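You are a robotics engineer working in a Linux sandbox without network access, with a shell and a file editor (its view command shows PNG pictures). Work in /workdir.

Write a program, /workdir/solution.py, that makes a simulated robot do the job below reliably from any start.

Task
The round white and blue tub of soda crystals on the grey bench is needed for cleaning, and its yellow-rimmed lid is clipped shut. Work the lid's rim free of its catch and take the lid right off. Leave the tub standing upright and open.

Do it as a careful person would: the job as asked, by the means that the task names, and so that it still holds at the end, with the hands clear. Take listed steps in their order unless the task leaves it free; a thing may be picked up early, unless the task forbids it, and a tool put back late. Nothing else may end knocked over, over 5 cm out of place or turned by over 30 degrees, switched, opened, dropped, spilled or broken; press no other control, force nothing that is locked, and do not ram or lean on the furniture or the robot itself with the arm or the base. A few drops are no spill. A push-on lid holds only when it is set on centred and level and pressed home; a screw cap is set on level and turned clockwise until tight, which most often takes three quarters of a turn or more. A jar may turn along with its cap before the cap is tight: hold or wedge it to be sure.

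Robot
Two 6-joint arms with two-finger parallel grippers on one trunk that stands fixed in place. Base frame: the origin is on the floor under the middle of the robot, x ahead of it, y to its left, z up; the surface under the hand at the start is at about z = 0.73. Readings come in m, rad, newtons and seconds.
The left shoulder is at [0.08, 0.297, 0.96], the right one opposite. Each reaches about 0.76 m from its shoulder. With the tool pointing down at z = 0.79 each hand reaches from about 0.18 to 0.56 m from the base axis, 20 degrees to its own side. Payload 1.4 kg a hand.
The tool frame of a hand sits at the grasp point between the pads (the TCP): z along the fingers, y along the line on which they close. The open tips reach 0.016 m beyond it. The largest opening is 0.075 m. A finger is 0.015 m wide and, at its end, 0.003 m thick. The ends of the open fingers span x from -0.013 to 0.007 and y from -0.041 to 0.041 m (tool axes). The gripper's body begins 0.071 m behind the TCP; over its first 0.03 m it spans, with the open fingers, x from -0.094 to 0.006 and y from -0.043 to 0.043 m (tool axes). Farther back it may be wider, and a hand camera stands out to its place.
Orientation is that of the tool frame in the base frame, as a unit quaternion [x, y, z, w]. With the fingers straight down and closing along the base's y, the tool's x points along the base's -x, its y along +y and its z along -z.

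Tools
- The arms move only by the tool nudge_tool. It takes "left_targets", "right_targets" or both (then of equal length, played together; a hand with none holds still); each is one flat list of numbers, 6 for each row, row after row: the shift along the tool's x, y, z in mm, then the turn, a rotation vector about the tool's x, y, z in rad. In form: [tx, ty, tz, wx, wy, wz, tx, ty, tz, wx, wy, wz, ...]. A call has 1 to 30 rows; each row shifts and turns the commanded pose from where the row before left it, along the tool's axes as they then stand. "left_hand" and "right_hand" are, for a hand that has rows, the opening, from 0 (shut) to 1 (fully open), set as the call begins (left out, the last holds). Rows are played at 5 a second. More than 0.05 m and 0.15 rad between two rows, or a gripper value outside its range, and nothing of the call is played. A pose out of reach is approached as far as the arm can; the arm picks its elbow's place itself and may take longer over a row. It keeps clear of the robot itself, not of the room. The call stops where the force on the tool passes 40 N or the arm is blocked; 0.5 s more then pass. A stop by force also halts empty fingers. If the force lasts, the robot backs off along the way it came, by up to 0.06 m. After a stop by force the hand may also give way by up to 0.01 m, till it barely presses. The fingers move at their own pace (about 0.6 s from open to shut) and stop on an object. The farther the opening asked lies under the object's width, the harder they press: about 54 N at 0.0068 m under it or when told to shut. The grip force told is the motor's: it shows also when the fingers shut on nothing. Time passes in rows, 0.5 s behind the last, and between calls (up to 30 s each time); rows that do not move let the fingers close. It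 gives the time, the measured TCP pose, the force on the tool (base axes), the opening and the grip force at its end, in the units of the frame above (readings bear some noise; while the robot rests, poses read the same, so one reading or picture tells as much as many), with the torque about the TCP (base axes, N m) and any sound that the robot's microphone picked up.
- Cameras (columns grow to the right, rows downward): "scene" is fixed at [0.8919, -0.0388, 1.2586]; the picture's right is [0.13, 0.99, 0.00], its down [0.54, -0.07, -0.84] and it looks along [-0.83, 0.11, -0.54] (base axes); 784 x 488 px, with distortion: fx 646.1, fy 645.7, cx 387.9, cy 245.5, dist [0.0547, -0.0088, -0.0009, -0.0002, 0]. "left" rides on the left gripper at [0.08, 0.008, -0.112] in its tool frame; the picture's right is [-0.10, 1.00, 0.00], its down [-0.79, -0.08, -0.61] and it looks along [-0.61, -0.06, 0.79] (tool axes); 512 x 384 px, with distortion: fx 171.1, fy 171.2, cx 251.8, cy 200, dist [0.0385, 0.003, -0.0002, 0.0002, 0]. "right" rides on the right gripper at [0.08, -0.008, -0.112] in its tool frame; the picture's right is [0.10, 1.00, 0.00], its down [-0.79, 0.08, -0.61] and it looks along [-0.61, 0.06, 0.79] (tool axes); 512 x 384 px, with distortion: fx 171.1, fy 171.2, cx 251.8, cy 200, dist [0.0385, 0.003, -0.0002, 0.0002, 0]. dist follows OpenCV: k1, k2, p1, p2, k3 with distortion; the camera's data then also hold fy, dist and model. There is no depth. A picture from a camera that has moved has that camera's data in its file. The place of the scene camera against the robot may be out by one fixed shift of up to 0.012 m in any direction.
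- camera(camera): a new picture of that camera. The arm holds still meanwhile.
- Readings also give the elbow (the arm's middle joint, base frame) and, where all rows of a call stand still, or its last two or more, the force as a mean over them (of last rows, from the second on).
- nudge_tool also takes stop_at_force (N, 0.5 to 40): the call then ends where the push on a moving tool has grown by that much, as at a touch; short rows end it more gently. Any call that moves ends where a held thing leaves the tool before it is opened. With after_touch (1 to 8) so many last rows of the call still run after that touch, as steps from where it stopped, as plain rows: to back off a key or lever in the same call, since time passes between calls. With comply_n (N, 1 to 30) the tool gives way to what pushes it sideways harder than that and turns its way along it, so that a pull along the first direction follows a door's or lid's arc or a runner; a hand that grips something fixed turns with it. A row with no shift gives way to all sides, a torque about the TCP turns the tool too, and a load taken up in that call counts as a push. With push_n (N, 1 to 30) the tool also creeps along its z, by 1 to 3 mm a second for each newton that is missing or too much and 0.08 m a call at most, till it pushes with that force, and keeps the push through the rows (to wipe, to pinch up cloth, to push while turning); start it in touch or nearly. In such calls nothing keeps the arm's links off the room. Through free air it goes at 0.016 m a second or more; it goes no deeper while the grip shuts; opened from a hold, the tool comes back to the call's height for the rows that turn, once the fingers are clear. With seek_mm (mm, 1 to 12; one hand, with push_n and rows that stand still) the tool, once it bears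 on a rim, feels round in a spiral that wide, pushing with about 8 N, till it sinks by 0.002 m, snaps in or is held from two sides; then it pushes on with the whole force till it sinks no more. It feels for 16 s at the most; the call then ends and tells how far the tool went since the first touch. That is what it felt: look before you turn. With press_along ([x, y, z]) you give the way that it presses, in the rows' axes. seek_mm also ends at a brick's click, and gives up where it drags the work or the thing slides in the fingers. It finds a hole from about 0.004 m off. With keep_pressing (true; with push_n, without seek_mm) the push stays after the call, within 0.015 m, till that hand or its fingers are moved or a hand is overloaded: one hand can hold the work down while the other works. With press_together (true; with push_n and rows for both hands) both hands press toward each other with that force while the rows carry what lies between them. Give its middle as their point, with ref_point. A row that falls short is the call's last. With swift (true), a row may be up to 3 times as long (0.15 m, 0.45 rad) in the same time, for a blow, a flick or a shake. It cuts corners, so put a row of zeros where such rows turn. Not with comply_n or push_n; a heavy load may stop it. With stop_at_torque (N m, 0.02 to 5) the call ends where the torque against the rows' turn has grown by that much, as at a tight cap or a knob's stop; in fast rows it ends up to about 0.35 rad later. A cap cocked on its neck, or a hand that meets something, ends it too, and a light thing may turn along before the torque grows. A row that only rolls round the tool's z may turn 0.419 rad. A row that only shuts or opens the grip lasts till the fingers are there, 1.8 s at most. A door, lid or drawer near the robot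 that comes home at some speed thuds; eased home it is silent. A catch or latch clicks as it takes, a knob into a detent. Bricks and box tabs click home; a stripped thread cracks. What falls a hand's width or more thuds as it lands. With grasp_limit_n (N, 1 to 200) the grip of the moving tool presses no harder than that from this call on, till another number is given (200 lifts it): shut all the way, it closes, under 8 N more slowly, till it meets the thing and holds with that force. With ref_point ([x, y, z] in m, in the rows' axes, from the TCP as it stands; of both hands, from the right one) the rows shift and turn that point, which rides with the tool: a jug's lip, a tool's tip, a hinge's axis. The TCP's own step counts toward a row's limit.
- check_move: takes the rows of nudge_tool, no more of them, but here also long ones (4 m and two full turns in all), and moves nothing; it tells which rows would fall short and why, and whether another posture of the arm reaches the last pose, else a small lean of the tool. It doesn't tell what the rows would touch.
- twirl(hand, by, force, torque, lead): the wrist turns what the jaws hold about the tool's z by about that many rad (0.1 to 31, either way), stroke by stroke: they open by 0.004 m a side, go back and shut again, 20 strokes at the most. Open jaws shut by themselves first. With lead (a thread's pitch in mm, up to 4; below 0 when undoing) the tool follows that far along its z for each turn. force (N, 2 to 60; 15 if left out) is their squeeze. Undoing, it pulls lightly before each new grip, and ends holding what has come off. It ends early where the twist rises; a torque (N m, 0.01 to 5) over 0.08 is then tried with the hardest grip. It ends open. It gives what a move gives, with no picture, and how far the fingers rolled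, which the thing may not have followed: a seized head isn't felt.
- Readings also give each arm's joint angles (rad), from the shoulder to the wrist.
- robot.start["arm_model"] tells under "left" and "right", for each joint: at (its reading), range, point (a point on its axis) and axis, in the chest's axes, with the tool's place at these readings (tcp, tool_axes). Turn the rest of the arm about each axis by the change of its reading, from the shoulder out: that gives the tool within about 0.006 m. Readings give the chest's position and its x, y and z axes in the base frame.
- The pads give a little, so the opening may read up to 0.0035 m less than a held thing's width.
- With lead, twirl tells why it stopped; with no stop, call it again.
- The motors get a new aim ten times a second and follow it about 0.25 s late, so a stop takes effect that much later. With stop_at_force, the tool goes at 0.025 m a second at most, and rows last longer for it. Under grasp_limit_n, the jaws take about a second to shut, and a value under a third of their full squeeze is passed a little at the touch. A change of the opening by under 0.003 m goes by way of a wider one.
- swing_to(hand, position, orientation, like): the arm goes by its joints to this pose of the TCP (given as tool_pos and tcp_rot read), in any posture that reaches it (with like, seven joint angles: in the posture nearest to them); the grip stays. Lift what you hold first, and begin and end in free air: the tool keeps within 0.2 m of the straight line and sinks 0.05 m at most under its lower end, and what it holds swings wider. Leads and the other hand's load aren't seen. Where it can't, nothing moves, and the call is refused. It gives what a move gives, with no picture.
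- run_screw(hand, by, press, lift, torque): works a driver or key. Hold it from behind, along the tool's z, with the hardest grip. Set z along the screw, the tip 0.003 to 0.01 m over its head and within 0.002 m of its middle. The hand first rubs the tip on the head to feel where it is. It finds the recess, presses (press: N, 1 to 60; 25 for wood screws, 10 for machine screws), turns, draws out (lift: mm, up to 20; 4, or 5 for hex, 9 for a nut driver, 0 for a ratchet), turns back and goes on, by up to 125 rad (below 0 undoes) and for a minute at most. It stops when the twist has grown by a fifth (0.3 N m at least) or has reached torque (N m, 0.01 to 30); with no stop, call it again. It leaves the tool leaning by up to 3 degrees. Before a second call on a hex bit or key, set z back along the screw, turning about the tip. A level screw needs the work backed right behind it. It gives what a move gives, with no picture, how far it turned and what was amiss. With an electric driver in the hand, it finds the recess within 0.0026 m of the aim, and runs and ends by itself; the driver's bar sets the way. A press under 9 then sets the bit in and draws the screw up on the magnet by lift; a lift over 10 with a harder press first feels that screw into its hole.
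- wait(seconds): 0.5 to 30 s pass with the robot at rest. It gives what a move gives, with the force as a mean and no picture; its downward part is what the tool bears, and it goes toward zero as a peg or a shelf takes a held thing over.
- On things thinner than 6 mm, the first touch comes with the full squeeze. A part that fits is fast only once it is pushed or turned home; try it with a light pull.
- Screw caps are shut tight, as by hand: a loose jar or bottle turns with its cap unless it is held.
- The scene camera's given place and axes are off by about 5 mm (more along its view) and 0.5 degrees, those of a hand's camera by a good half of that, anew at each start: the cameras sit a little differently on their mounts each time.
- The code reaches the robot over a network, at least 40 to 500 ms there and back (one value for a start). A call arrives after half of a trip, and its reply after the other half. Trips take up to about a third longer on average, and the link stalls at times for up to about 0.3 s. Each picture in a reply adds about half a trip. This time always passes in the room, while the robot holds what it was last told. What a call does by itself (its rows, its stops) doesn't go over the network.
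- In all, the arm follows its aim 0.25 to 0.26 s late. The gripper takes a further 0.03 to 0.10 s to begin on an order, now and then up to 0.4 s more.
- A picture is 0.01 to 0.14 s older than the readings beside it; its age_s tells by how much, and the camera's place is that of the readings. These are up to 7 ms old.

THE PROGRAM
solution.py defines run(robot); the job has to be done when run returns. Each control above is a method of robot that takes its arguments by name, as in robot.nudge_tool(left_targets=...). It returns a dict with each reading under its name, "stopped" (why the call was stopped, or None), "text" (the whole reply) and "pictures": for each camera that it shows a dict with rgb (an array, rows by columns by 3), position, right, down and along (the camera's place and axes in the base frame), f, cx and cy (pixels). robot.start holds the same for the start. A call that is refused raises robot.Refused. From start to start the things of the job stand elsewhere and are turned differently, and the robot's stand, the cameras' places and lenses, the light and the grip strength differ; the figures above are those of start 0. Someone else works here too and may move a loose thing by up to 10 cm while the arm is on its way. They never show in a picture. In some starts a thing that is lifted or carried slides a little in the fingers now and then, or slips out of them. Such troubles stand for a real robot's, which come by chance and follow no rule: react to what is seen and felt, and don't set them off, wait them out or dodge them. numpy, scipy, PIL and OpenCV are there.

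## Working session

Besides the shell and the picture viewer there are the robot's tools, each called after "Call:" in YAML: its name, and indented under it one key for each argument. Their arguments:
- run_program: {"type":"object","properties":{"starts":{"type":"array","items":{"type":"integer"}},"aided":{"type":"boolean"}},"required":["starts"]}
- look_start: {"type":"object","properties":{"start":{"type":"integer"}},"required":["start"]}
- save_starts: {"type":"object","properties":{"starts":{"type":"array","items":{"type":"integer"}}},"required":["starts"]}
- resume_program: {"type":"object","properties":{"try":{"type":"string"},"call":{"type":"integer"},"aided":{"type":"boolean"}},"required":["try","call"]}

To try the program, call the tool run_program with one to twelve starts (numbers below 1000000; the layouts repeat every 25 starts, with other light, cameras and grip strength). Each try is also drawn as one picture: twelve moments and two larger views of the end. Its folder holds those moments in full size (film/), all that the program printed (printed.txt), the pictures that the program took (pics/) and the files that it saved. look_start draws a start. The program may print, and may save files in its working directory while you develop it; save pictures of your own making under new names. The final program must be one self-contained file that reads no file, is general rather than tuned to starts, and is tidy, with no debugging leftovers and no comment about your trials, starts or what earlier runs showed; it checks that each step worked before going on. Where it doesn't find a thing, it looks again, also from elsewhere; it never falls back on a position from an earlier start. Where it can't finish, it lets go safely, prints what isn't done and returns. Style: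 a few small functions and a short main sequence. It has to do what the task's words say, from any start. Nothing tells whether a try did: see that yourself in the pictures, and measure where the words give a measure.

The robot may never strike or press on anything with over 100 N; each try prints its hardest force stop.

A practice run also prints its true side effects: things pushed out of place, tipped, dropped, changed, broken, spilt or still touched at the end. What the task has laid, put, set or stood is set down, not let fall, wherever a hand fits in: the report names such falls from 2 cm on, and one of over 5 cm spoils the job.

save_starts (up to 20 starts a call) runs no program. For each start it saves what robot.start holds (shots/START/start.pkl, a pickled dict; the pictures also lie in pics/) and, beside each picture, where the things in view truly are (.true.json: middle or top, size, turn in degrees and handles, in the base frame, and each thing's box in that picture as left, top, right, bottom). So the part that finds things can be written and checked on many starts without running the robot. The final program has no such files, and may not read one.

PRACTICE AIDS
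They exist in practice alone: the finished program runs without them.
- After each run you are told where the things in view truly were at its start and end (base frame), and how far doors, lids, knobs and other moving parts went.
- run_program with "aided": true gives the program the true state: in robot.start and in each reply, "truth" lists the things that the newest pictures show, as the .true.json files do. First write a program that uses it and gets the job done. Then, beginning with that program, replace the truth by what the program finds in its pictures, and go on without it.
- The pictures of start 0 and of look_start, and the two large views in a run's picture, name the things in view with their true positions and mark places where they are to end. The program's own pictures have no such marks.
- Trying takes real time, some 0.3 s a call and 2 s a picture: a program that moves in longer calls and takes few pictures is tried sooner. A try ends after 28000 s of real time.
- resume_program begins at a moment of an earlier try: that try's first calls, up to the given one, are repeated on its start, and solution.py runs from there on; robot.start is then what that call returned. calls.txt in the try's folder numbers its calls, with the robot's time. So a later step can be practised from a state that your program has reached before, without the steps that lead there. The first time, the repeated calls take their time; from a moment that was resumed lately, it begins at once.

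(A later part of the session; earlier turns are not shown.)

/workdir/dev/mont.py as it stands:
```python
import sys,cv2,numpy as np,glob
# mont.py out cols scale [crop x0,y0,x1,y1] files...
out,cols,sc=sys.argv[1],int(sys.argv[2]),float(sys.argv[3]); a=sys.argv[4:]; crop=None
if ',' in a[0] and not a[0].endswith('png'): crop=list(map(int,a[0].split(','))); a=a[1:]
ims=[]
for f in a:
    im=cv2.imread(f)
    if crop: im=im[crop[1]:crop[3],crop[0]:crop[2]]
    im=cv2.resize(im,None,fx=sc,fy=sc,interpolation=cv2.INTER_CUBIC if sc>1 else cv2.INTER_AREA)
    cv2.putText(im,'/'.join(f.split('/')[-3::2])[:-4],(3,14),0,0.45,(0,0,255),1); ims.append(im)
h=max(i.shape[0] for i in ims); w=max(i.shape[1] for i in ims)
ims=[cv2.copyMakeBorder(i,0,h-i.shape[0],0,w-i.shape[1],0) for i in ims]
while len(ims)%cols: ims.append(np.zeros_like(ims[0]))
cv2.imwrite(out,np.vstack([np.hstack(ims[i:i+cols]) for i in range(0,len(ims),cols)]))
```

Call:
run_program:
  starts: [700,701,702,703,704,705,706,707,708,709,710,711]

```text
start 700: the program ran to its end; ended at 158 s after 102 calls; force stops 0; side effects: none; picture: runs/055_start700/film.png
truly, at the start (base frame, m): soda crystals tub middle [0.454, 0.066, 0.784], turned -94.0 degrees; lid middle [0.454, 0.066, 0.836], turned -94.0 degrees; chip brush middle [0.557, 0.15, 0.738], turned -86.0 degrees; milled heart middle [0.578, -0.122, 0.743], turned -93.0 degrees; milled heart middle [0.578, -0.056, 0.743], turned -86.0 degrees; parts tray middle [0.577, -0.12, 0.739], turned -89.0 degrees; aluminium blank middle [0.552, -0.318, 0.771], turned -90.0 degrees; aluminium blank middle [0.602, -0.318, 0.771], turned -90.0 degrees; aluminium blank middle [0.552, -0.403, 0.771], turned -90.0 degrees; blank rack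 middle [0.577, -0.36, 0.741], turned -90.0 degrees
truly, at the end (base frame, m): soda crystals tub middle [0.456, 0.067, 0.784], turned -98.0 degrees; lid middle [0.384, -0.129, 0.735], turned -83.0 degrees; light switch middle [0.428, -0.555, 0.782], turned to 60.0 degrees (shut 0.0, open 60.0); main switch middle [0.502, -0.558, 0.795], turned to 90.0 degrees (shut 0.0, open 90.0); vice switch middle [0.428, -0.625, 0.782], turned to 0.0 degrees (shut 0.0, open 60.0); aluminium blank middle [0.552, -0.403, 0.771], turned -90.0 degrees; aluminium blank middle [0.552, -0.318, 0.771], turned -90.0 degrees; milled heart middle [0.578, -0.056, 0.743], turned -86.0 degrees; milled heart middle [0.578, -0.122, 0.743], turned -93.0 degrees; blank rack middle [0.577, -0.36, 0.741], turned -90.0 degrees; parts tray middle [0.577, -0.12, 0.739], turned -89.0 degrees; program switch middle [0.428, -0.7, 0.782], turned to 0.0 degrees (shut 0.0, open 60.0); aluminium blank middle [0.602, -0.318, 0.771], turned -90.0 degrees; chip brush middle [0.557, 0.15, 0.738], turned -86.0 degrees; table button middle [0.429, -0.772, 0.775], slid to -0.0 (shut 0.0, open 0.004)
truly, parts that move: light switch turns from 0 (shut) to 60 (open) degrees: 60 at the start, 60 to 60 on the way, 60 at the end; main switch turns from 0 (shut) to 90 (open) degrees: 90 at the start, 90 to 90 on the way, 90 at the end; vice switch turns from 0 (shut) to 60 (open) degrees: 0 at the start, 0 to 0 on the way, 0 at the end; program switch turns from 0 (shut) to 60 (open) degrees: 0 at the start, 0 to 0 on the way, 0 at the end; table button slides from 0 (shut) to 4 (open) mm: -0 at the start, -0 to -0 on the way, -0 at the end
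The tub stands open; its lid lies on the bench.

start 701: the program ran to its end; ended at 94 s after 61 calls; force stops 0; side effects: none; picture: runs/055_start701/film.png
truly, at the start (base frame, m): soda crystals tub middle [0.615, 0.047, 0.784], turned -45.0 degrees; lid middle [0.615, 0.047, 0.836], turned -45.0 degrees; light switch middle [0.335, -0.412, 0.782], turned to 60.0 degrees (shut 0.0, open 60.0); aluminium blank middle [0.509, -0.371, 0.771], turned -135.0 degrees; aluminium blank middle [0.569, -0.311, 0.771], turned -135.0 degrees; vice switch middle [0.285, -0.462, 0.782], turned to 0.0 degrees (shut 0.0, open 60.0); main switch middle [0.385, -0.467, 0.795], turned to 90.0 degrees (shut 0.0, open 90.0); blank rack middle [0.556, -0.359, 0.741], turned -135.0 degrees; aluminium blank middle [0.604, -0.346, 0.771], turned -135.0 degrees
truly, at the end (base frame, m): soda crystals tub middle [0.618, 0.043, 0.784], turned -47.0 degrees; light switch middle [0.335, -0.412, 0.782], turned to 60.0 degrees (shut 0.0, open 60.0); vice switch middle [0.285, -0.462, 0.782], turned to 0.0 degrees (shut 0.0, open 60.0); main switch middle [0.385, -0.467, 0.795], turned to 90.0 degrees (shut 0.0, open 90.0); program switch middle [0.232, -0.515, 0.782], turned to 0.0 degrees (shut 0.0, open 60.0); lid middle [0.464, -0.054, 0.735], turned -32.0 degrees; aluminium blank middle [0.509, -0.371, 0.771], turned -135.0 degrees; table button middle [0.182, -0.567, 0.775], slid to -0.0 (shut 0.0, open 0.004); reset button middle [0.15, -0.598, 0.775], slid to -0.0 (shut 0.0, open 0.004); aluminium blank middle [0.569, -0.311, 0.771], turned -135.0 degrees; blank rack middle [0.556, -0.359, 0.741], turned -135.0 degrees; stop button middle [0.118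, -0.63, 0.775], slid to -0.0 (shut 0.0, open 0.004); aluminium blank middle [0.604, -0.346, 0.771], turned -135.0 degrees; emergency stop middle [0.14, -0.708, 0.807], slid to 0.0 (shut 0.0, open 0.008); start button middle [0.087, -0.662, 0.775], slid to -0.0 (shut 0.0, open 0.004)
truly, parts that move: light switch turns from 0 (shut) to 60 (open) degrees: 60 at the start, 60 to 60 on the way, 60 at the end; vice switch turns from 0 (shut) to 60 (open) degrees: 0 at the start, 0 to 0 on the way, 0 at the end; main switch turns from 0 (shut) to 90 (open) degrees: 90 at the start, 90 to 90 on the way, 90 at the end; program switch turns from 0 (shut) to 60 (open) degrees: 0 at the start, 0 to 0 on the way, 0 at the end; table button slides from 0 (shut) to 4 (open) mm: -0 at the start, -0 to -0 on the way, -0 at the end; reset button slides from 0 (shut) to 4 (open) mm: -0 at the start, -0 to -0 on the way, -0 at the end; stop button slides from 0 (shut) to 4 (open) mm: -0 at the start, -0 to -0 on the way, -0 at the end; emergency stop slides from 0 (shut) to 8 (open) mm: 0 at the start, 0 to 0 on the way, 0 at the end
The tub stands open; its lid lies on the bench.

start 702: the program ran to its end; ended at 93 s after 58 calls; force stops 0; side effects: none; picture: runs/055_start702/film.png
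truly, at the start (base frame, m): soda crystals tub middle [0.667, -0.081, 0.784], turned 65.0 degrees; light switch middle [0.335, -0.412, 0.782], turned to 60.0 degrees (shut 0.0, open 60.0); vice switch middle [0.285, -0.462, 0.782], turned to 0.0 degrees (shut 0.0, open 60.0); main switch middle [0.385, -0.467, 0.795], turned to 90.0 degrees (shut 0.0, open 90.0); lid middle [0.667, -0.081, 0.836], turned 65.0 degrees; program switch middle [0.232, -0.515, 0.782], turned to 0.0 degrees (shut 0.0, open 60.0); aluminium blank middle [0.557, -0.419, 0.771], turned -135.0 degrees; aluminium blank middle [0.617, -0.359, 0.771], turned -135.0 degrees
truly, at the end (base frame, m): soda crystals tub middle [0.671, -0.088, 0.784], turned 60.0 degrees; light switch middle [0.335, -0.412, 0.782], turned to 60.0 degrees (shut 0.0, open 60.0); vice switch middle [0.285, -0.462, 0.782], turned to 0.0 degrees (shut 0.0, open 60.0); main switch middle [0.385, -0.467, 0.795], turned to 90.0 degrees (shut 0.0, open 90.0); program switch middle [0.232, -0.515, 0.782], turned to 0.0 degrees (shut 0.0, open 60.0); table button middle [0.182, -0.567, 0.775], slid to -0.0 (shut 0.0, open 0.004); reset button middle [0.15, -0.598, 0.775], slid to -0.0 (shut 0.0, open 0.004); lid middle [0.711, 0.075, 0.735], turned 106.0 degrees; aluminium blank middle [0.557, -0.419, 0.771], turned -135.0 degrees; aluminium blank middle [0.617, -0.359, 0.771], turned -135.0 degrees; emergency stop middle [0.14, -0.708, 0.807], slid to 0.0 (shut 0.0, open 0.008); blank rack middle [0.605, -0.407, 0.741], turned -135.0 degrees; aluminium blank middle [0.652, -0.394, 0.771], turned -135.0 degrees
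truly, parts that move: light switch turns from 0 (shut) to 60 (open) degrees: 60 at the start, 60 to 60 on the way, 60 at the end; vice switch turns from 0 (shut) to 60 (open) degrees: 0 at the start, 0 to 0 on the way, 0 at the end; main switch turns from 0 (shut) to 90 (open) degrees: 90 at the start, 90 to 90 on the way, 90 at the end; program switch turns from 0 (shut) to 60 (open) degrees: 0 at the start, 0 to 0 on the way, 0 at the end; table button slides from 0 (shut) to 4 (open) mm: -0 at the start, -0 to -0 on the way, -0 at the end; reset button slides from 0 (shut) to 4 (open) mm: -0 at the start, -0 to -0 on the way, -0 at the end; emergency stop slides from 0 (shut) to 8 (open) mm: 0 at the start, 0 to 0 on the way, 0 at the end
The tub stands open; its lid lies on the bench.

start 703: the program ran to its end; ended at 89 s after 58 calls; force stops 0; side effects: none; picture: runs/055_start703/film.png
truly, at the start (base frame, m): soda crystals tub middle [0.578, -0.129, 0.784], turned 122.0 degrees; light switch middle [0.335, -0.412, 0.782], turned to 60.0 degrees (shut 0.0, open 60.0); lid middle [0.578, -0.129, 0.836], turned 122.0 degrees; aluminium blank middle [0.514, -0.377, 0.771], turned -135.0 degrees; aluminium blank middle [0.575, -0.316, 0.771], turned -135.0 degrees; main switch middle [0.385, -0.467, 0.795], turned to 90.0 degrees (shut 0.0, open 90.0); vice switch middle [0.285, -0.462, 0.782], turned to 0.0 degrees (shut 0.0, open 60.0); blank rack middle [0.562, -0.364, 0.741], turned -135.0 degrees; aluminium blank middle [0.61, -0.352, 0.771], turned -135.0 degrees; milled heart middle [0.731, -0.196, 0.743], turned -138.0 degrees; parts tray middle [0.732, -0.194, 0.739], turned -134.0 degrees
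truly, at the end (base frame, m): soda crystals tub middle [0.577, -0.133, 0.784], turned 119.0 degrees; light switch middle [0.335, -0.412, 0.782], turned to 60.0 degrees (shut 0.0, open 60.0); vice switch middle [0.285, -0.462, 0.782], turned to 0.0 degrees (shut 0.0, open 60.0); main switch middle [0.385, -0.467, 0.795], turned to 90.0 degrees (shut 0.0, open 90.0); program switch middle [0.232, -0.515, 0.782], turned to 0.0 degrees (shut 0.0, open 60.0); lid middle [0.458, -0.001, 0.735], turned 153.0 degrees; table button middle [0.182, -0.567, 0.775], slid to -0.0 (shut 0.0, open 0.004); aluminium blank middle [0.514, -0.377, 0.771], turned -135.0 degrees; reset button middle [0.15, -0.598, 0.775], slid to -0.0 (shut 0.0, open 0.004); aluminium blank middle [0.575, -0.316, 0.771], turned -135.0 degrees; blank rack middle [0.562, -0.364, 0.741], turned -135.0 degrees; stop button middle [0.118, -0.63, 0.775], slid to -0.0 (shut 0.0, open 0.004); aluminium blank middle [0.61, -0.352, 0.771], turned -135.0 degrees; emergency stop middle [0.14, -0.708, 0.807], slid to 0.0 (shut 0.0, open 0.008)
truly, parts that move: light switch turns from 0 (shut) to 60 (open) degrees: 60 at the start, 60 to 60 on the way, 60 at the end; main switch turns from 0 (shut) to 90 (open) degrees: 90 at the start, 90 to 90 on the way, 90 at the end; vice switch turns from 0 (shut) to 60 (open) degrees: 0 at the start, 0 to 0 on the way, 0 at the end; program switch turns from 0 (shut) to 60 (open) degrees: 0 at the start, 0 to 0 on the way, 0 at the end; table button slides from 0 (shut) to 4 (open) mm: -0 at the start, -0 to -0 on the way, -0 at the end; reset button slides from 0 (shut) to 4 (open) mm: -0 at the start, -0 to -0 on the way, -0 at the end; stop button slides from 0 (shut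) to 4 (open) mm: -0 at the start, -0 to -0 on the way, -0 at the end; emergency stop slides from 0 (shut) to 8 (open) mm: 0 at the start, 0 to 0 on the way, 0 at the end
The tub stands open; its lid lies on the bench.

start 704: the program ran to its end; ended at 93 s after 60 calls; force stops 0; side effects: none; picture: runs/055_start704/film.png
truly, at the start (base frame, m): soda crystals tub middle [0.611, 0.055, 0.784], turned 127.0 degrees; aluminium blank middle [0.452, -0.314, 0.771], turned -135.0 degrees; light switch middle [0.405, -0.483, 0.782], turned to 60.0 degrees (shut 0.0, open 60.0); aluminium blank middle [0.512, -0.254, 0.771], turned -135.0 degrees; blank rack middle [0.5, -0.302, 0.741], turned -135.0 degrees; vice switch middle [0.356, -0.533, 0.782], turned to 0.0 degrees (shut 0.0, open 60.0); aluminium blank middle [0.548, -0.29, 0.771], turned -135.0 degrees; main switch middle [0.455, -0.537, 0.795], turned to 90.0 degrees (shut 0.0, open 90.0); program switch middle [0.303, -0.586, 0.782], turned to 0.0 degrees (shut 0.0, open 60.0); lid middle [0.611, 0.055, 0.836], turned 127.0 degrees; table button middle [0.253, -0.637, 0.775], slid to -0.0 (shut 0.0, open 0.004)
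truly, at the end (base frame, m): soda crystals tub middle [0.617, 0.048, 0.784], turned 125.0 degrees; light switch middle [0.405, -0.483, 0.782], turned to 60.0 degrees (shut 0.0, open 60.0); vice switch middle [0.356, -0.533, 0.782], turned to 0.0 degrees (shut 0.0, open 60.0); aluminium blank middle [0.452, -0.314, 0.771], turned -135.0 degrees; program switch middle [0.303, -0.586, 0.782], turned to 0.0 degrees (shut 0.0, open 60.0); main switch middle [0.455, -0.537, 0.795], turned to 90.0 degrees (shut 0.0, open 90.0); lid middle [0.51, -0.1, 0.735], turned 138.0 degrees; table button middle [0.253, -0.637, 0.775], slid to -0.0 (shut 0.0, open 0.004); blank rack middle [0.5, -0.302, 0.741], turned -135.0 degrees; aluminium blank middle [0.512, -0.254, 0.771], turned -135.0 degrees; aluminium blank middle [0.548, -0.29, 0.771], turned -135.0 degrees; reset button middle [0.221, -0.669, 0.775], slid to -0.0 (shut 0.0, open 0.004); stop button middle [0.189, -0.701, 0.775], slid to -0.0 (shut 0.0, open 0.004); milled heart middle [0.669, -0.134, 0.743], turned -138.0 degrees; parts tray middle [0.67, -0.132, 0.739], turned -134.0 degrees; milled heart middle [0.716, -0.087, 0.743], turned -131.0 degrees
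truly, parts that move: light switch turns from 0 (shut) to 60 (open) degrees: 60 at the start, 60 to 60 on the way, 60 at the end; vice switch turns from 0 (shut) to 60 (open) degrees: 0 at the start, 0 to 0 on the way, 0 at the end; main switch turns from 0 (shut) to 90 (open) degrees: 90 at the start, 90 to 90 on the way, 90 at the end; program switch turns from 0 (shut) to 60 (open) degrees: 0 at the start, 0 to 0 on the way, 0 at the end; table button slides from 0 (shut) to 4 (open) mm: -0 at the start, -0 to -0 on the way, -0 at the end; reset button slides from 0 (shut) to 4 (open) mm: -0 at the start, -0 to -0 on the way, -0 at the end; stop button slides from 0 (shut) to 4 (open) mm: -0 at the start, -0 to -0 on the way, -0 at the end
The tub stands open; its lid lies on the bench.

start 705: the program ran to its end; ended at 117 s after 60 calls; force stops 0; side effects: none; picture: runs/055_start705/film.png
truly, at the start (base frame, m): soda crystals tub middle [0.576, -0.045, 0.784], turned -54.0 degrees; lid middle [0.576, -0.045, 0.836], turned -54.0 degrees; light switch middle [0.405, -0.412, 0.782], turned to 60.0 degrees (shut 0.0, open 60.0); aluminium blank middle [0.537, -0.328, 0.771], turned -135.0 degrees; vice switch middle [0.356, -0.462, 0.782], turned to 0.0 degrees (shut 0.0, open 60.0); aluminium blank middle [0.597, -0.268, 0.771], turned -135.0 degrees; main switch middle [0.455, -0.467, 0.795], turned to 90.0 degrees (shut 0.0, open 90.0); blank rack middle [0.585, -0.316, 0.741], turned -135.0 degrees; program switch middle [0.303, -0.515, 0.782], turned to 0.0 degrees (shut 0.0, open 60.0); aluminium blank middle [0.633, -0.304, 0.771], turned -135.0 degrees
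truly, at the end (base frame, m): soda crystals tub middle [0.579, -0.05, 0.784], turned -55.0 degrees; vice switch middle [0.356, -0.462, 0.782], turned to 0.0 degrees (shut 0.0, open 60.0); light switch middle [0.405, -0.412, 0.782], turned to 60.0 degrees (shut 0.0, open 60.0); program switch middle [0.303, -0.515, 0.782], turned to 0.0 degrees (shut 0.0, open 60.0); main switch middle [0.455, -0.467, 0.795], turned to 90.0 degrees (shut 0.0, open 90.0); table button middle [0.253, -0.567, 0.775], slid to -0.0 (shut 0.0, open 0.004); lid middle [0.441, -0.152, 0.735], turned -40.0 degrees; reset button middle [0.221, -0.598, 0.775], slid to -0.0 (shut 0.0, open 0.004); aluminium blank middle [0.537, -0.328, 0.771], turned -135.0 degrees; stop button middle [0.189, -0.63, 0.775], slid to -0.0 (shut 0.0, open 0.004); emergency stop middle [0.211, -0.708, 0.807], slid to 0.0 (shut 0.0, open 0.008); start button middle [0.157, -0.662, 0.775], slid to -0.0 (shut 0.0, open 0.004); blank rack middle [0.585, -0.316, 0.741], turned -135.0 degrees; aluminium blank middle [0.597, -0.268, 0.771], turned -135.0 degrees; aluminium blank middle [0.633, -0.304, 0.771], turned -135.0 degrees
truly, parts that move: light switch turns from 0 (shut) to 60 (open) degrees: 60 at the start, 60 to 60 on the way, 60 at the end; vice switch turns from 0 (shut) to 60 (open) degrees: 0 at the start, 0 to 0 on the way, 0 at the end; main switch turns from 0 (shut) to 90 (open) degrees: 90 at the start, 90 to 90 on the way, 90 at the end; program switch turns from 0 (shut) to 60 (open) degrees: 0 at the start, 0 to 0 on the way, 0 at the end; table button slides from 0 (shut) to 4 (open) mm: -0 at the start, -0 to -0 on the way, -0 at the end; reset button slides from 0 (shut) to 4 (open) mm: -0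 at the start, -0 to -0 on the way, -0 at the end; stop button slides from 0 (shut) to 4 (open) mm: -0 at the start, -0 to -0 on the way, -0 at the end; emergency stop slides from 0 (shut) to 8 (open) mm: 0 at the start, 0 to 0 on the way, 0 at the end
The tub stands open; its lid lies on the bench.

start 706: the program ran to its end; ended at 98 s after 58 calls; force stops 0; side effects: none; picture: runs/055_start706/film.png
truly, at the start (base frame, m): soda crystals tub middle [0.643, 0.011, 0.784], turned 39.0 degrees; lid middle [0.643, 0.011, 0.836], turned 39.0 degrees; light switch middle [0.441, -0.448, 0.782], turned to 60.0 degrees (shut 0.0, open 60.0); aluminium blank middle [0.575, -0.366, 0.771], turned -135.0 degrees; aluminium blank middle [0.635, -0.306, 0.771], turned -135.0 degrees; vice switch middle [0.391, -0.497, 0.782], turned to 0.0 degrees (shut 0.0, open 60.0); blank rack middle [0.622, -0.354, 0.741], turned -135.0 degrees
truly, at the end (base frame, m): soda crystals tub middle [0.646, 0.007, 0.784], turned 39.0 degrees; vice switch middle [0.391, -0.497, 0.782], turned to 0.0 degrees (shut 0.0, open 60.0); light switch middle [0.441, -0.448, 0.782], turned to 60.0 degrees (shut 0.0, open 60.0); program switch middle [0.338, -0.55, 0.782], turned to 0.0 degrees (shut 0.0, open 60.0); main switch middle [0.491, -0.502, 0.795], turned to 90.0 degrees (shut 0.0, open 90.0); table button middle [0.288, -0.602, 0.775], slid to -0.0 (shut 0.0, open 0.004); lid middle [0.497, -0.094, 0.735], turned 56.0 degrees; reset button middle [0.256, -0.634, 0.775], slid to -0.0 (shut 0.0, open 0.004); stop button middle [0.224, -0.666, 0.775], slid to -0.0 (shut 0.0, open 0.004); aluminium blank middle [0.575, -0.366, 0.771], turned -135.0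 degrees; start button middle [0.193, -0.697, 0.775], slid to -0.0 (shut 0.0, open 0.004); emergency stop middle [0.246, -0.744, 0.807], slid to 0.0 (shut 0.0, open 0.008); blank rack middle [0.622, -0.354, 0.741], turned -135.0 degrees; aluminium blank middle [0.635, -0.306, 0.771], turned -135.0 degrees; aluminium blank middle [0.67, -0.341, 0.771], turned -135.0 degrees
truly, parts that move: light switch turns from 0 (shut) to 60 (open) degrees: 60 at the start, 60 to 60 on the way, 60 at the end; vice switch turns from 0 (shut) to 60 (open) degrees: 0 at the start, 0 to 0 on the way, 0 at the end; main switch turns from 0 (shut) to 90 (open) degrees: 90 at the start, 90 to 90 on the way, 90 at the end; program switch turns from 0 (shut) to 60 (open) degrees: 0 at the start, 0 to 0 on the way, 0 at the end; table button slides from 0 (shut) to 4 (open) mm: -0 at the start, -0 to -0 on the way, -0 at the end; reset button slides from 0 (shut) to 4 (open) mm: -0 at the start, -0 to -0 on the way, -0 at the end; stop button slides from 0 (shut) to 4 (open) mm: -0 at the start, -0 to -0 on the way, -0 at the end; start button slides from 0 (shut) to 4 (open) mm: -0 at the start, -0 to -0 on the way, -0 at the end
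The tub stands open; its lid lies on the bench.

start 707: the program ran to its end; ended at 90 s after 58 calls; force stops 0; side effects: none; picture: runs/055_start707/film.png
truly, at the start (base frame, m): soda crystals tub middle [0.552, -0.095, 0.784], turned -51.0 degrees; light switch middle [0.37, -0.448, 0.782], turned to 60.0 degrees (shut 0.0, open 60.0); aluminium blank middle [0.525, -0.387, 0.771], turned -135.0 degrees; main switch middle [0.42, -0.502, 0.795], turned to 90.0 degrees (shut 0.0, open 90.0); aluminium blank middle [0.585, -0.327, 0.771], turned -135.0 degrees; vice switch middle [0.32, -0.497, 0.782], turned to 0.0 degrees (shut 0.0, open 60.0); lid middle [0.552, -0.095, 0.836], turned -51.0 degrees; blank rack middle [0.573, -0.375, 0.741], turned -135.0 degrees; aluminium blank middle [0.62, -0.362, 0.771], turned -135.0 degrees; milled heart middle [0.742, -0.207, 0.743], turned -138.0 degrees; parts tray middle [0.742, -0.205, 0.739], turned -134.0 degrees
truly, at the end (base frame, m): soda crystals tub middle [0.554, -0.1, 0.784], turned -53.0 degrees; light switch middle [0.37, -0.448, 0.782], turned to 60.0 degrees (shut 0.0, open 60.0); vice switch middle [0.32, -0.497, 0.782], turned to 0.0 degrees (shut 0.0, open 60.0); main switch middle [0.42, -0.502, 0.795], turned to 90.0 degrees (shut 0.0, open 90.0); program switch middle [0.267, -0.55, 0.782], turned to 0.0 degrees (shut 0.0, open 60.0); lid middle [0.388, -0.158, 0.735], turned -41.0 degrees; table button middle [0.217, -0.602, 0.775], slid to -0.0 (shut 0.0, open 0.004); aluminium blank middle [0.525, -0.387, 0.771], turned -135.0 degrees; reset button middle [0.186, -0.634, 0.775], slid to -0.0 (shut 0.0, open 0.004); aluminium blank middle [0.585,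 -0.327, 0.771], turned -135.0 degrees; blank rack middle [0.573, -0.375, 0.741], turned -135.0 degrees; stop button middle [0.154, -0.666, 0.775], slid to -0.0 (shut 0.0, open 0.004); aluminium blank middle [0.62, -0.362, 0.771], turned -135.0 degrees; emergency stop middle [0.175, -0.744, 0.807], slid to 0.0 (shut 0.0, open 0.008); start button middle [0.122, -0.697, 0.775], slid to -0.0 (shut 0.0, open 0.004)
truly, parts that move: light switch turns from 0 (shut) to 60 (open) degrees: 60 at the start, 60 to 60 on the way, 60 at the end; main switch turns from 0 (shut) to 90 (open) degrees: 90 at the start, 90 to 90 on the way, 90 at the end; vice switch turns from 0 (shut) to 60 (open) degrees: 0 at the start, 0 to 0 on the way, 0 at the end; program switch turns from 0 (shut) to 60 (open) degrees: 0 at the start, 0 to 0 on the way, 0 at the end; table button slides from 0 (shut) to 4 (open) mm: -0 at the start, -0 to -0 on the way, -0 at the end; reset button slides from 0 (shut) to 4 (open) mm: -0 at the start, -0 to -0 on the way, -0 at the end; stop button slides from 0 (shut) to 4 (open) mm: -0 at the start, -0 to -0 on the way, -0 at the end; emergency stop slides from 0 (shut) to 8 (open) mm: 0 at the start, 0 to 0 on the way, 0 at the end
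The tub stands open; its lid lies on the bench.

start 708: the program ran to its end; ended at 90 s after 58 calls; force stops 0; side effects: none; picture: runs/055_start708/film.png
truly, at the start (base frame, m): soda crystals tub middle [0.642, 0.013, 0.784], turned 137.0 degrees; aluminium blank middle [0.557, -0.235, 0.771], turned -135.0 degrees; lid middle [0.642, 0.013, 0.836], turned 137.0 degrees; light switch middle [0.405, -0.412, 0.782], turned to 60.0 degrees (shut 0.0, open 60.0); aluminium blank middle [0.617, -0.175, 0.771], turned -135.0 degrees; blank rack middle [0.605, -0.223, 0.741], turned -135.0 degrees; vice switch middle [0.356, -0.462, 0.782], turned to 0.0 degrees (shut 0.0, open 60.0); aluminium blank middle [0.652, -0.21, 0.771], turned -135.0 degrees; main switch middle [0.455, -0.467, 0.795], turned to 90.0 degrees (shut 0.0, open 90.0); program switch middle [0.303, -0.515, 0.782], turned to 0.0 degrees (shut 0.0, open 60.0)
truly, at the end (base frame, m): soda crystals tub middle [0.643, 0.012, 0.784], turned 137.0 degrees; vice switch middle [0.356, -0.462, 0.782], turned to 0.0 degrees (shut 0.0, open 60.0); light switch middle [0.405, -0.412, 0.782], turned to 60.0 degrees (shut 0.0, open 60.0); program switch middle [0.303, -0.515, 0.782], turned to 0.0 degrees (shut 0.0, open 60.0); main switch middle [0.455, -0.467, 0.795], turned to 90.0 degrees (shut 0.0, open 90.0); table button middle [0.253, -0.567, 0.775], slid to -0.0 (shut 0.0, open 0.004); reset button middle [0.221, -0.598, 0.775], slid to -0.0 (shut 0.0, open 0.004); lid middle [0.702, 0.173, 0.735], turned -179.0 degrees; stop button middle [0.189, -0.63, 0.775], slid to -0.0 (shut 0.0, open 0.004); emergency stop middle [0.211, -0.708, 0.807], slid to 0.0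 (shut 0.0, open 0.008); start button middle [0.157, -0.662, 0.775], slid to -0.0 (shut 0.0, open 0.004); aluminium blank middle [0.557, -0.235, 0.771], turned -135.0 degrees; blank rack middle [0.605, -0.223, 0.741], turned -135.0 degrees; aluminium blank middle [0.617, -0.175, 0.771], turned -135.0 degrees; milled heart middle [0.774, -0.055, 0.743], turned -138.0 degrees; parts tray middle [0.774, -0.053, 0.739], turned -134.0 degrees
truly, parts that move: light switch turns from 0 (shut) to 60 (open) degrees: 60 at the start, 60 to 60 on the way, 60 at the end; vice switch turns from 0 (shut) to 60 (open) degrees: 0 at the start, 0 to 0 on the way, 0 at the end; main switch turns from 0 (shut) to 90 (open) degrees: 90 at the start, 90 to 90 on the way, 90 at the end; program switch turns from 0 (shut) to 60 (open) degrees: 0 at the start, 0 to 0 on the way, 0 at the end; table button slides from 0 (shut) to 4 (open) mm: -0 at the start, -0 to -0 on the way, -0 at the end; reset button slides from 0 (shut) to 4 (open) mm: -0 at the start, -0 to -0 on the way, -0 at the end; stop button slides from 0 (shut) to 4 (open) mm: -0 at the start, -0 to -0 on the way, -0 at the end; emergency stop slides from 0 (shut) to 8 (open) mm: 0 at the start, 0 to 0 on the way, 0 at the end
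The tub stands open; its lid lies on the bench.

start 709: the program ran to its end; ended at 94 s after 60 calls; force stops 0; side effects: none; picture: runs/055_start709/film.png
truly, at the start (base frame, m): soda crystals tub middle [0.588, 0.024, 0.784], turned -69.0 degrees; light switch middle [0.405, -0.412, 0.782], turned to 60.0 degrees (shut 0.0, open 60.0); lid middle [0.588, 0.024, 0.836], turned -69.0 degrees; vice switch middle [0.356, -0.462, 0.782], turned to 0.0 degrees (shut 0.0, open 60.0); aluminium blank middle [0.576, -0.367, 0.771], turned -135.0 degrees; main switch middle [0.455, -0.467, 0.795], turned to 90.0 degrees (shut 0.0, open 90.0); aluminium blank middle [0.636, -0.307, 0.771], turned -135.0 degrees; blank rack middle [0.624, -0.355, 0.741], turned -135.0 degrees; program switch middle [0.303, -0.515, 0.782], turned to 0.0 degrees (shut 0.0, open 60.0); aluminium blank middle [0.671, -0.343, 0.771], turned -135.0 degrees
truly, at the end (base frame, m): soda crystals tub middle [0.589, 0.023, 0.784], turned -68.0 degrees; vice switch middle [0.356, -0.462, 0.782], turned to 0.0 degrees (shut 0.0, open 60.0); light switch middle [0.405, -0.412, 0.782], turned to 60.0 degrees (shut 0.0, open 60.0); program switch middle [0.303, -0.515, 0.782], turned to 0.0 degrees (shut 0.0, open 60.0); main switch middle [0.455, -0.467, 0.795], turned to 90.0 degrees (shut 0.0, open 90.0); table button middle [0.253, -0.567, 0.775], slid to -0.0 (shut 0.0, open 0.004); reset button middle [0.221, -0.598, 0.775], slid to -0.0 (shut 0.0, open 0.004); lid middle [0.739, 0.176, 0.735], turned -24.0 degrees; stop button middle [0.189, -0.63, 0.775], slid to -0.0 (shut 0.0, open 0.004); aluminium blank middle [0.576, -0.367, 0.771], turned -135.0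 degrees; emergency stop middle [0.211, -0.708, 0.807], slid to 0.0 (shut 0.0, open 0.008); start button middle [0.157, -0.662, 0.775], slid to -0.0 (shut 0.0, open 0.004); aluminium blank middle [0.636, -0.307, 0.771], turned -135.0 degrees; blank rack middle [0.624, -0.355, 0.741], turned -135.0 degrees; aluminium blank middle [0.671, -0.343, 0.771], turned -135.0 degrees
truly, parts that move: light switch turns from 0 (shut) to 60 (open) degrees: 60 at the start, 60 to 60 on the way, 60 at the end; vice switch turns from 0 (shut) to 60 (open) degrees: 0 at the start, 0 to 0 on the way, 0 at the end; main switch turns from 0 (shut) to 90 (open) degrees: 90 at the start, 90 to 90 on the way, 90 at the end; program switch turns from 0 (shut) to 60 (open) degrees: 0 at the start, 0 to 0 on the way, 0 at the end; table button slides from 0 (shut) to 4 (open) mm: -0 at the start, -0 to -0 on the way, -0 at the end; reset button slides from 0 (shut) to 4 (open) mm: -0 at the start, -0 to -0 on the way, -0 at the end; stop button slides from 0 (shut) to 4 (open) mm: -0 at the start, -0 to -0 on the way, -0 at the end; start button slides from 0 (shut) to 4 (open) mm: -0 at the start, -0 to -0 on the way, -0 at the end
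The tub stands open; its lid lies on the bench.

start 710: the program ran to its end; ended at 91 s after 58 calls; force stops 0; side effects: none; picture: runs/055_start710/film.png
truly, at the start (base frame, m): soda crystals tub middle [0.624, 0.184, 0.784], turned -62.0 degrees; aluminium blank middle [0.541, -0.251, 0.771], turned -135.0 degrees; lid middle [0.624, 0.184, 0.836], turned -62.0 degrees; aluminium blank middle [0.601, -0.191, 0.771], turned -135.0 degrees; blank rack middle [0.588, -0.239, 0.741], turned -135.0 degrees; light switch middle [0.405, -0.412, 0.782], turned to 60.0 degrees (shut 0.0, open 60.0); aluminium blank middle [0.636, -0.227, 0.771], turned -135.0 degrees
truly, at the end (base frame, m): soda crystals tub middle [0.636, 0.173, 0.784], turned -65.0 degrees; vice switch middle [0.356, -0.462, 0.782], turned to 0.0 degrees (shut 0.0, open 60.0); light switch middle [0.405, -0.412, 0.782], turned to 60.0 degrees (shut 0.0, open 60.0); program switch middle [0.303, -0.515, 0.782], turned to 0.0 degrees (shut 0.0, open 60.0); main switch middle [0.455, -0.467, 0.795], turned to 90.0 degrees (shut 0.0, open 90.0); table button middle [0.253, -0.567, 0.775], slid to -0.0 (shut 0.0, open 0.004); lid middle [0.561, 0.014, 0.735], turned -51.0 degrees; reset button middle [0.221, -0.598, 0.775], slid to -0.0 (shut 0.0, open 0.004); stop button middle [0.189, -0.63, 0.775], slid to -0.0 (shut 0.0, open 0.004); aluminium blank middle [0.541, -0.251, 0.771], turned -135.0 degrees; start button middle [0.157, -0.662, 0.775], slid to -0.0 (shut 0.0, open 0.004); emergency stop middle [0.211, -0.708, 0.807], slid to 0.0 (shut 0.0, open 0.008); aluminium blank middle [0.601, -0.191, 0.771], turned -135.0 degrees; blank rack middle [0.588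, -0.239, 0.741], turned -135.0 degrees; aluminium blank middle [0.636, -0.227, 0.771], turned -135.0 degrees; milled heart middle [0.757, -0.071, 0.743], turned -138.0 degrees
truly, parts that move: light switch turns from 0 (shut) to 60 (open) degrees: 60 at the start, 60 to 60 on the way, 60 at the end; vice switch turns from 0 (shut) to 60 (open) degrees: 0 at the start, 0 to 0 on the way, 0 at the end; main switch turns from 0 (shut) to 90 (open) degrees: 90 at the start, 90 to 90 on the way, 90 at the end; program switch turns from 0 (shut) to 60 (open) degrees: 0 at the start, 0 to 0 on the way, 0 at the end; table button slides from 0 (shut) to 4 (open) mm: -0 at the start, -0 to -0 on the way, -0 at the end; reset button slides from 0 (shut) to 4 (open) mm: -0 at the start, -0 to -0 on the way, -0 at the end; stop button slides from 0 (shut) to 4 (open) mm: -0 at the start, -0 to -0 on the way, -0 at the end; start button slides from 0 (shut) to 4 (open) mm: -0 at the start, -0 to -0 on the way, -0 at the end
The tub stands open; its lid lies on the bench.

start 711: the program ran to its end; ended at 88 s after 58 calls; force stops 0; side effects: none; picture: runs/055_start711/film.png
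truly, at the start (base frame, m): soda crystals tub middle [0.556, -0.004, 0.784], turned -76.0 degrees; aluminium blank middle [0.451, -0.314, 0.771], turned -135.0 degrees; aluminium blank middle [0.512, -0.253, 0.771], turned -135.0 degrees; blank rack middle [0.499, -0.301, 0.741], turned -135.0 degrees; aluminium blank middle [0.547, -0.289, 0.771], turned -135.0 degrees; light switch middle [0.405, -0.483, 0.782], turned to 60.0 degrees (shut 0.0, open 60.0); main switch middle [0.455, -0.537, 0.795], turned to 90.0 degrees (shut 0.0, open 90.0); vice switch middle [0.356, -0.533, 0.782], turned to 0.0 degrees (shut 0.0, open 60.0); lid middle [0.556, -0.004, 0.836], turned -76.0 degrees; program switch middle [0.303, -0.586, 0.782], turned to 0.0 degrees (shut 0.0, open 60.0); milled heart middle [0.668, -0.134, 0.743], turned -138.0 degrees; parts tray middle [0.669, -0.132, 0.739], turned -134.0 degrees
truly, at the end (base frame, m): soda crystals tub middle [0.558, -0.008, 0.784], turned -77.0 degrees; light switch middle [0.405, -0.483, 0.782], turned to 60.0 degrees (shut 0.0, open 60.0); vice switch middle [0.356, -0.533, 0.782], turned to 0.0 degrees (shut 0.0, open 60.0); program switch middle [0.303, -0.586, 0.782], turned to 0.0 degrees (shut 0.0, open 60.0); aluminium blank middle [0.451, -0.314, 0.771], turned -135.0 degrees; main switch middle [0.455, -0.537, 0.795], turned to 90.0 degrees (shut 0.0, open 90.0); lid middle [0.451, -0.151, 0.735], turned -64.0 degrees; table button middle [0.253, -0.637, 0.775], slid to -0.0 (shut 0.0, open 0.004); blank rack middle [0.499, -0.301, 0.741], turned -135.0 degrees; aluminium blank middle [0.512, -0.253, 0.771], turned -135.0 degrees; aluminium blank middle [0.547, -0.289, 0.771], turned -135.0 degrees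; reset button middle [0.221, -0.669, 0.775], slid to -0.0 (shut 0.0, open 0.004); stop button middle [0.189, -0.701, 0.775], slid to -0.0 (shut 0.0, open 0.004); milled heart middle [0.668, -0.134, 0.743], turned -138.0 degrees; start button middle [0.157, -0.733, 0.775], slid to -0.0 (shut 0.0, open 0.004); parts tray middle [0.669, -0.132, 0.739], turned -134.0 degrees
truly, parts that move: light switch turns from 0 (shut) to 60 (open) degrees: 60 at the start, 60 to 60 on the way, 60 at the end; main switch turns from 0 (shut) to 90 (open) degrees: 90 at the start, 90 to 90 on the way, 90 at the end; vice switch turns from 0 (shut) to 60 (open) degrees: 0 at the start, 0 to 0 on the way, 0 at the end; program switch turns from 0 (shut) to 60 (open) degrees: 0 at the start, 0 to 0 on the way, 0 at the end; table button slides from 0 (shut) to 4 (open) mm: -0 at the start, -0 to -0 on the way, -0 at the end; reset button slides from 0 (shut) to 4 (open) mm: -0 at the start, -0 to -0 on the way, -0 at the end; stop button slides from 0 (shut) to 4 (open) mm: -0 at the start, -0 to -0 on the way, -0 at the end; start button slides from 0 (shut) to 4 (open) mm: -0 at the start, -0 to -0 on the way, -0 at the end
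The tub stands open; its lid lies on the bench.
```

```bash
cd /workdir; ls runs/055_start700 runs/055_start700/film | head -30; awk '{printf $1":"substr($4,1,3)" "}' runs/055_start700/calls.txt | cut -c1-900; echo; python3 dev/mont.py /tmp/m.png 4 0.5 $(for r in runs/055_*; do ls $r/film/*.* | grep -v "left\|right" | tail -1; done)
```

```text
runs/055_start700:
calls.txt
film
film.png
pics
printed.txt
solution.py

runs/055_start700/film:
00_0s.png
01_11s.png
02_30s.png
03_41s.png
04_55s.png
05_63s.png
06_83s.png
07_95s.png
08_109s.png
09_123s.png
10_146s.png
11_158s.png
1:nud 2:nud 3:cam 4:nud 5:cam 6:nud 7:cam 8:nud 9:cam 10:nud 11:cam 12:nud 13:cam 14:nud 15:cam 16:cam 17:cam 18:nud 19:nud 20:nud 21:nud 22:nud 23:nud 24:nud 25:nud 26:nud 27:nud 28:nud 29:nud 30:nud 31:nud 32:nud 33:nud 34:nud 35:cam 36:nud 37:cam 38:nud 39:cam 40:nud 41:cam 42:nud 43:cam 44:nud 45:cam 46:nud 47:cam 48:cam 49:cam 50:nud 51:nud 52:nud 53:nud 54:nud 55:nud 56:nud 57:nud 58:nud 59:nud 60:nud 61:nud 62:nud 63:nud 64:nud 65:nud 66:nud 67:cam 68:che 69:che 70:che 71:che 72:che 73:che 74:che 75:che 76:che 77:nud 78:cam 79:nud 80:cam 81:nud 82:cam 83:nud 84:nud 85:nud 86:nud 87:nud 88:nud 89:nud 90:nud 91:nud 92:nud 93:nud 94:nud 95:nud 96:nud 97:nud 98:nud 99:nud 100:cam 101:nud 102:cam 
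```

View /tmp/m.png

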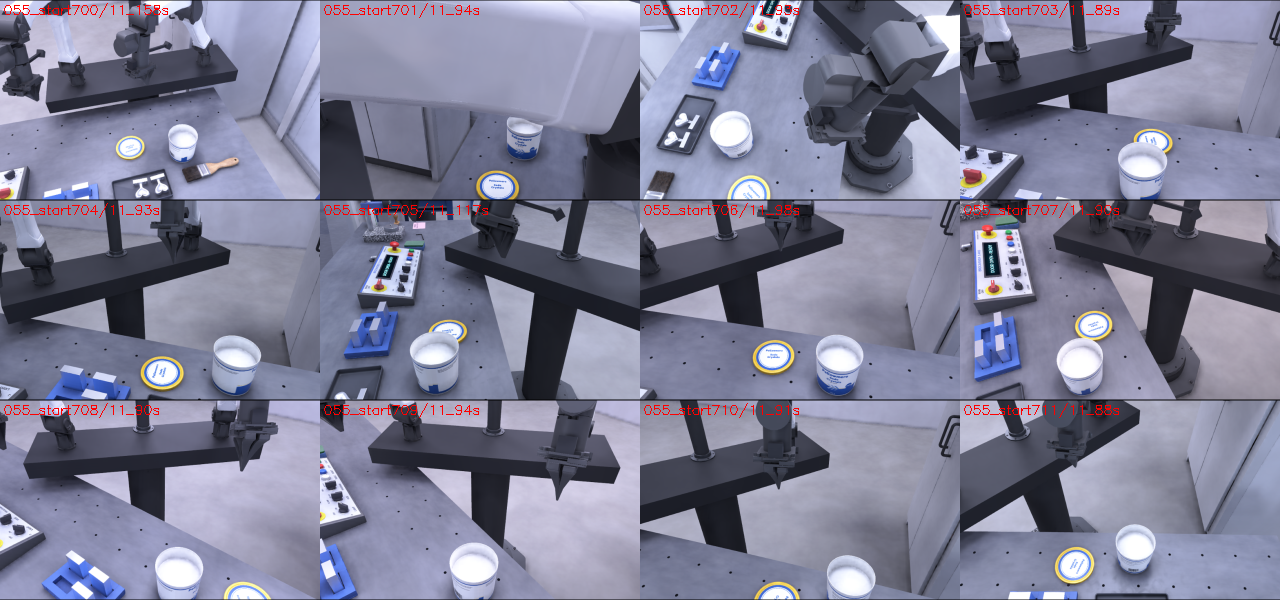

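```bash
cd /workdir && md5sum solution.py && wc -l solution.py && ls runs | tail -3
```

```text
70f654edb8a3dfb8ddfb08de67ca9037  solution.py
737 solution.py
055_start709
055_start710
055_start711
```

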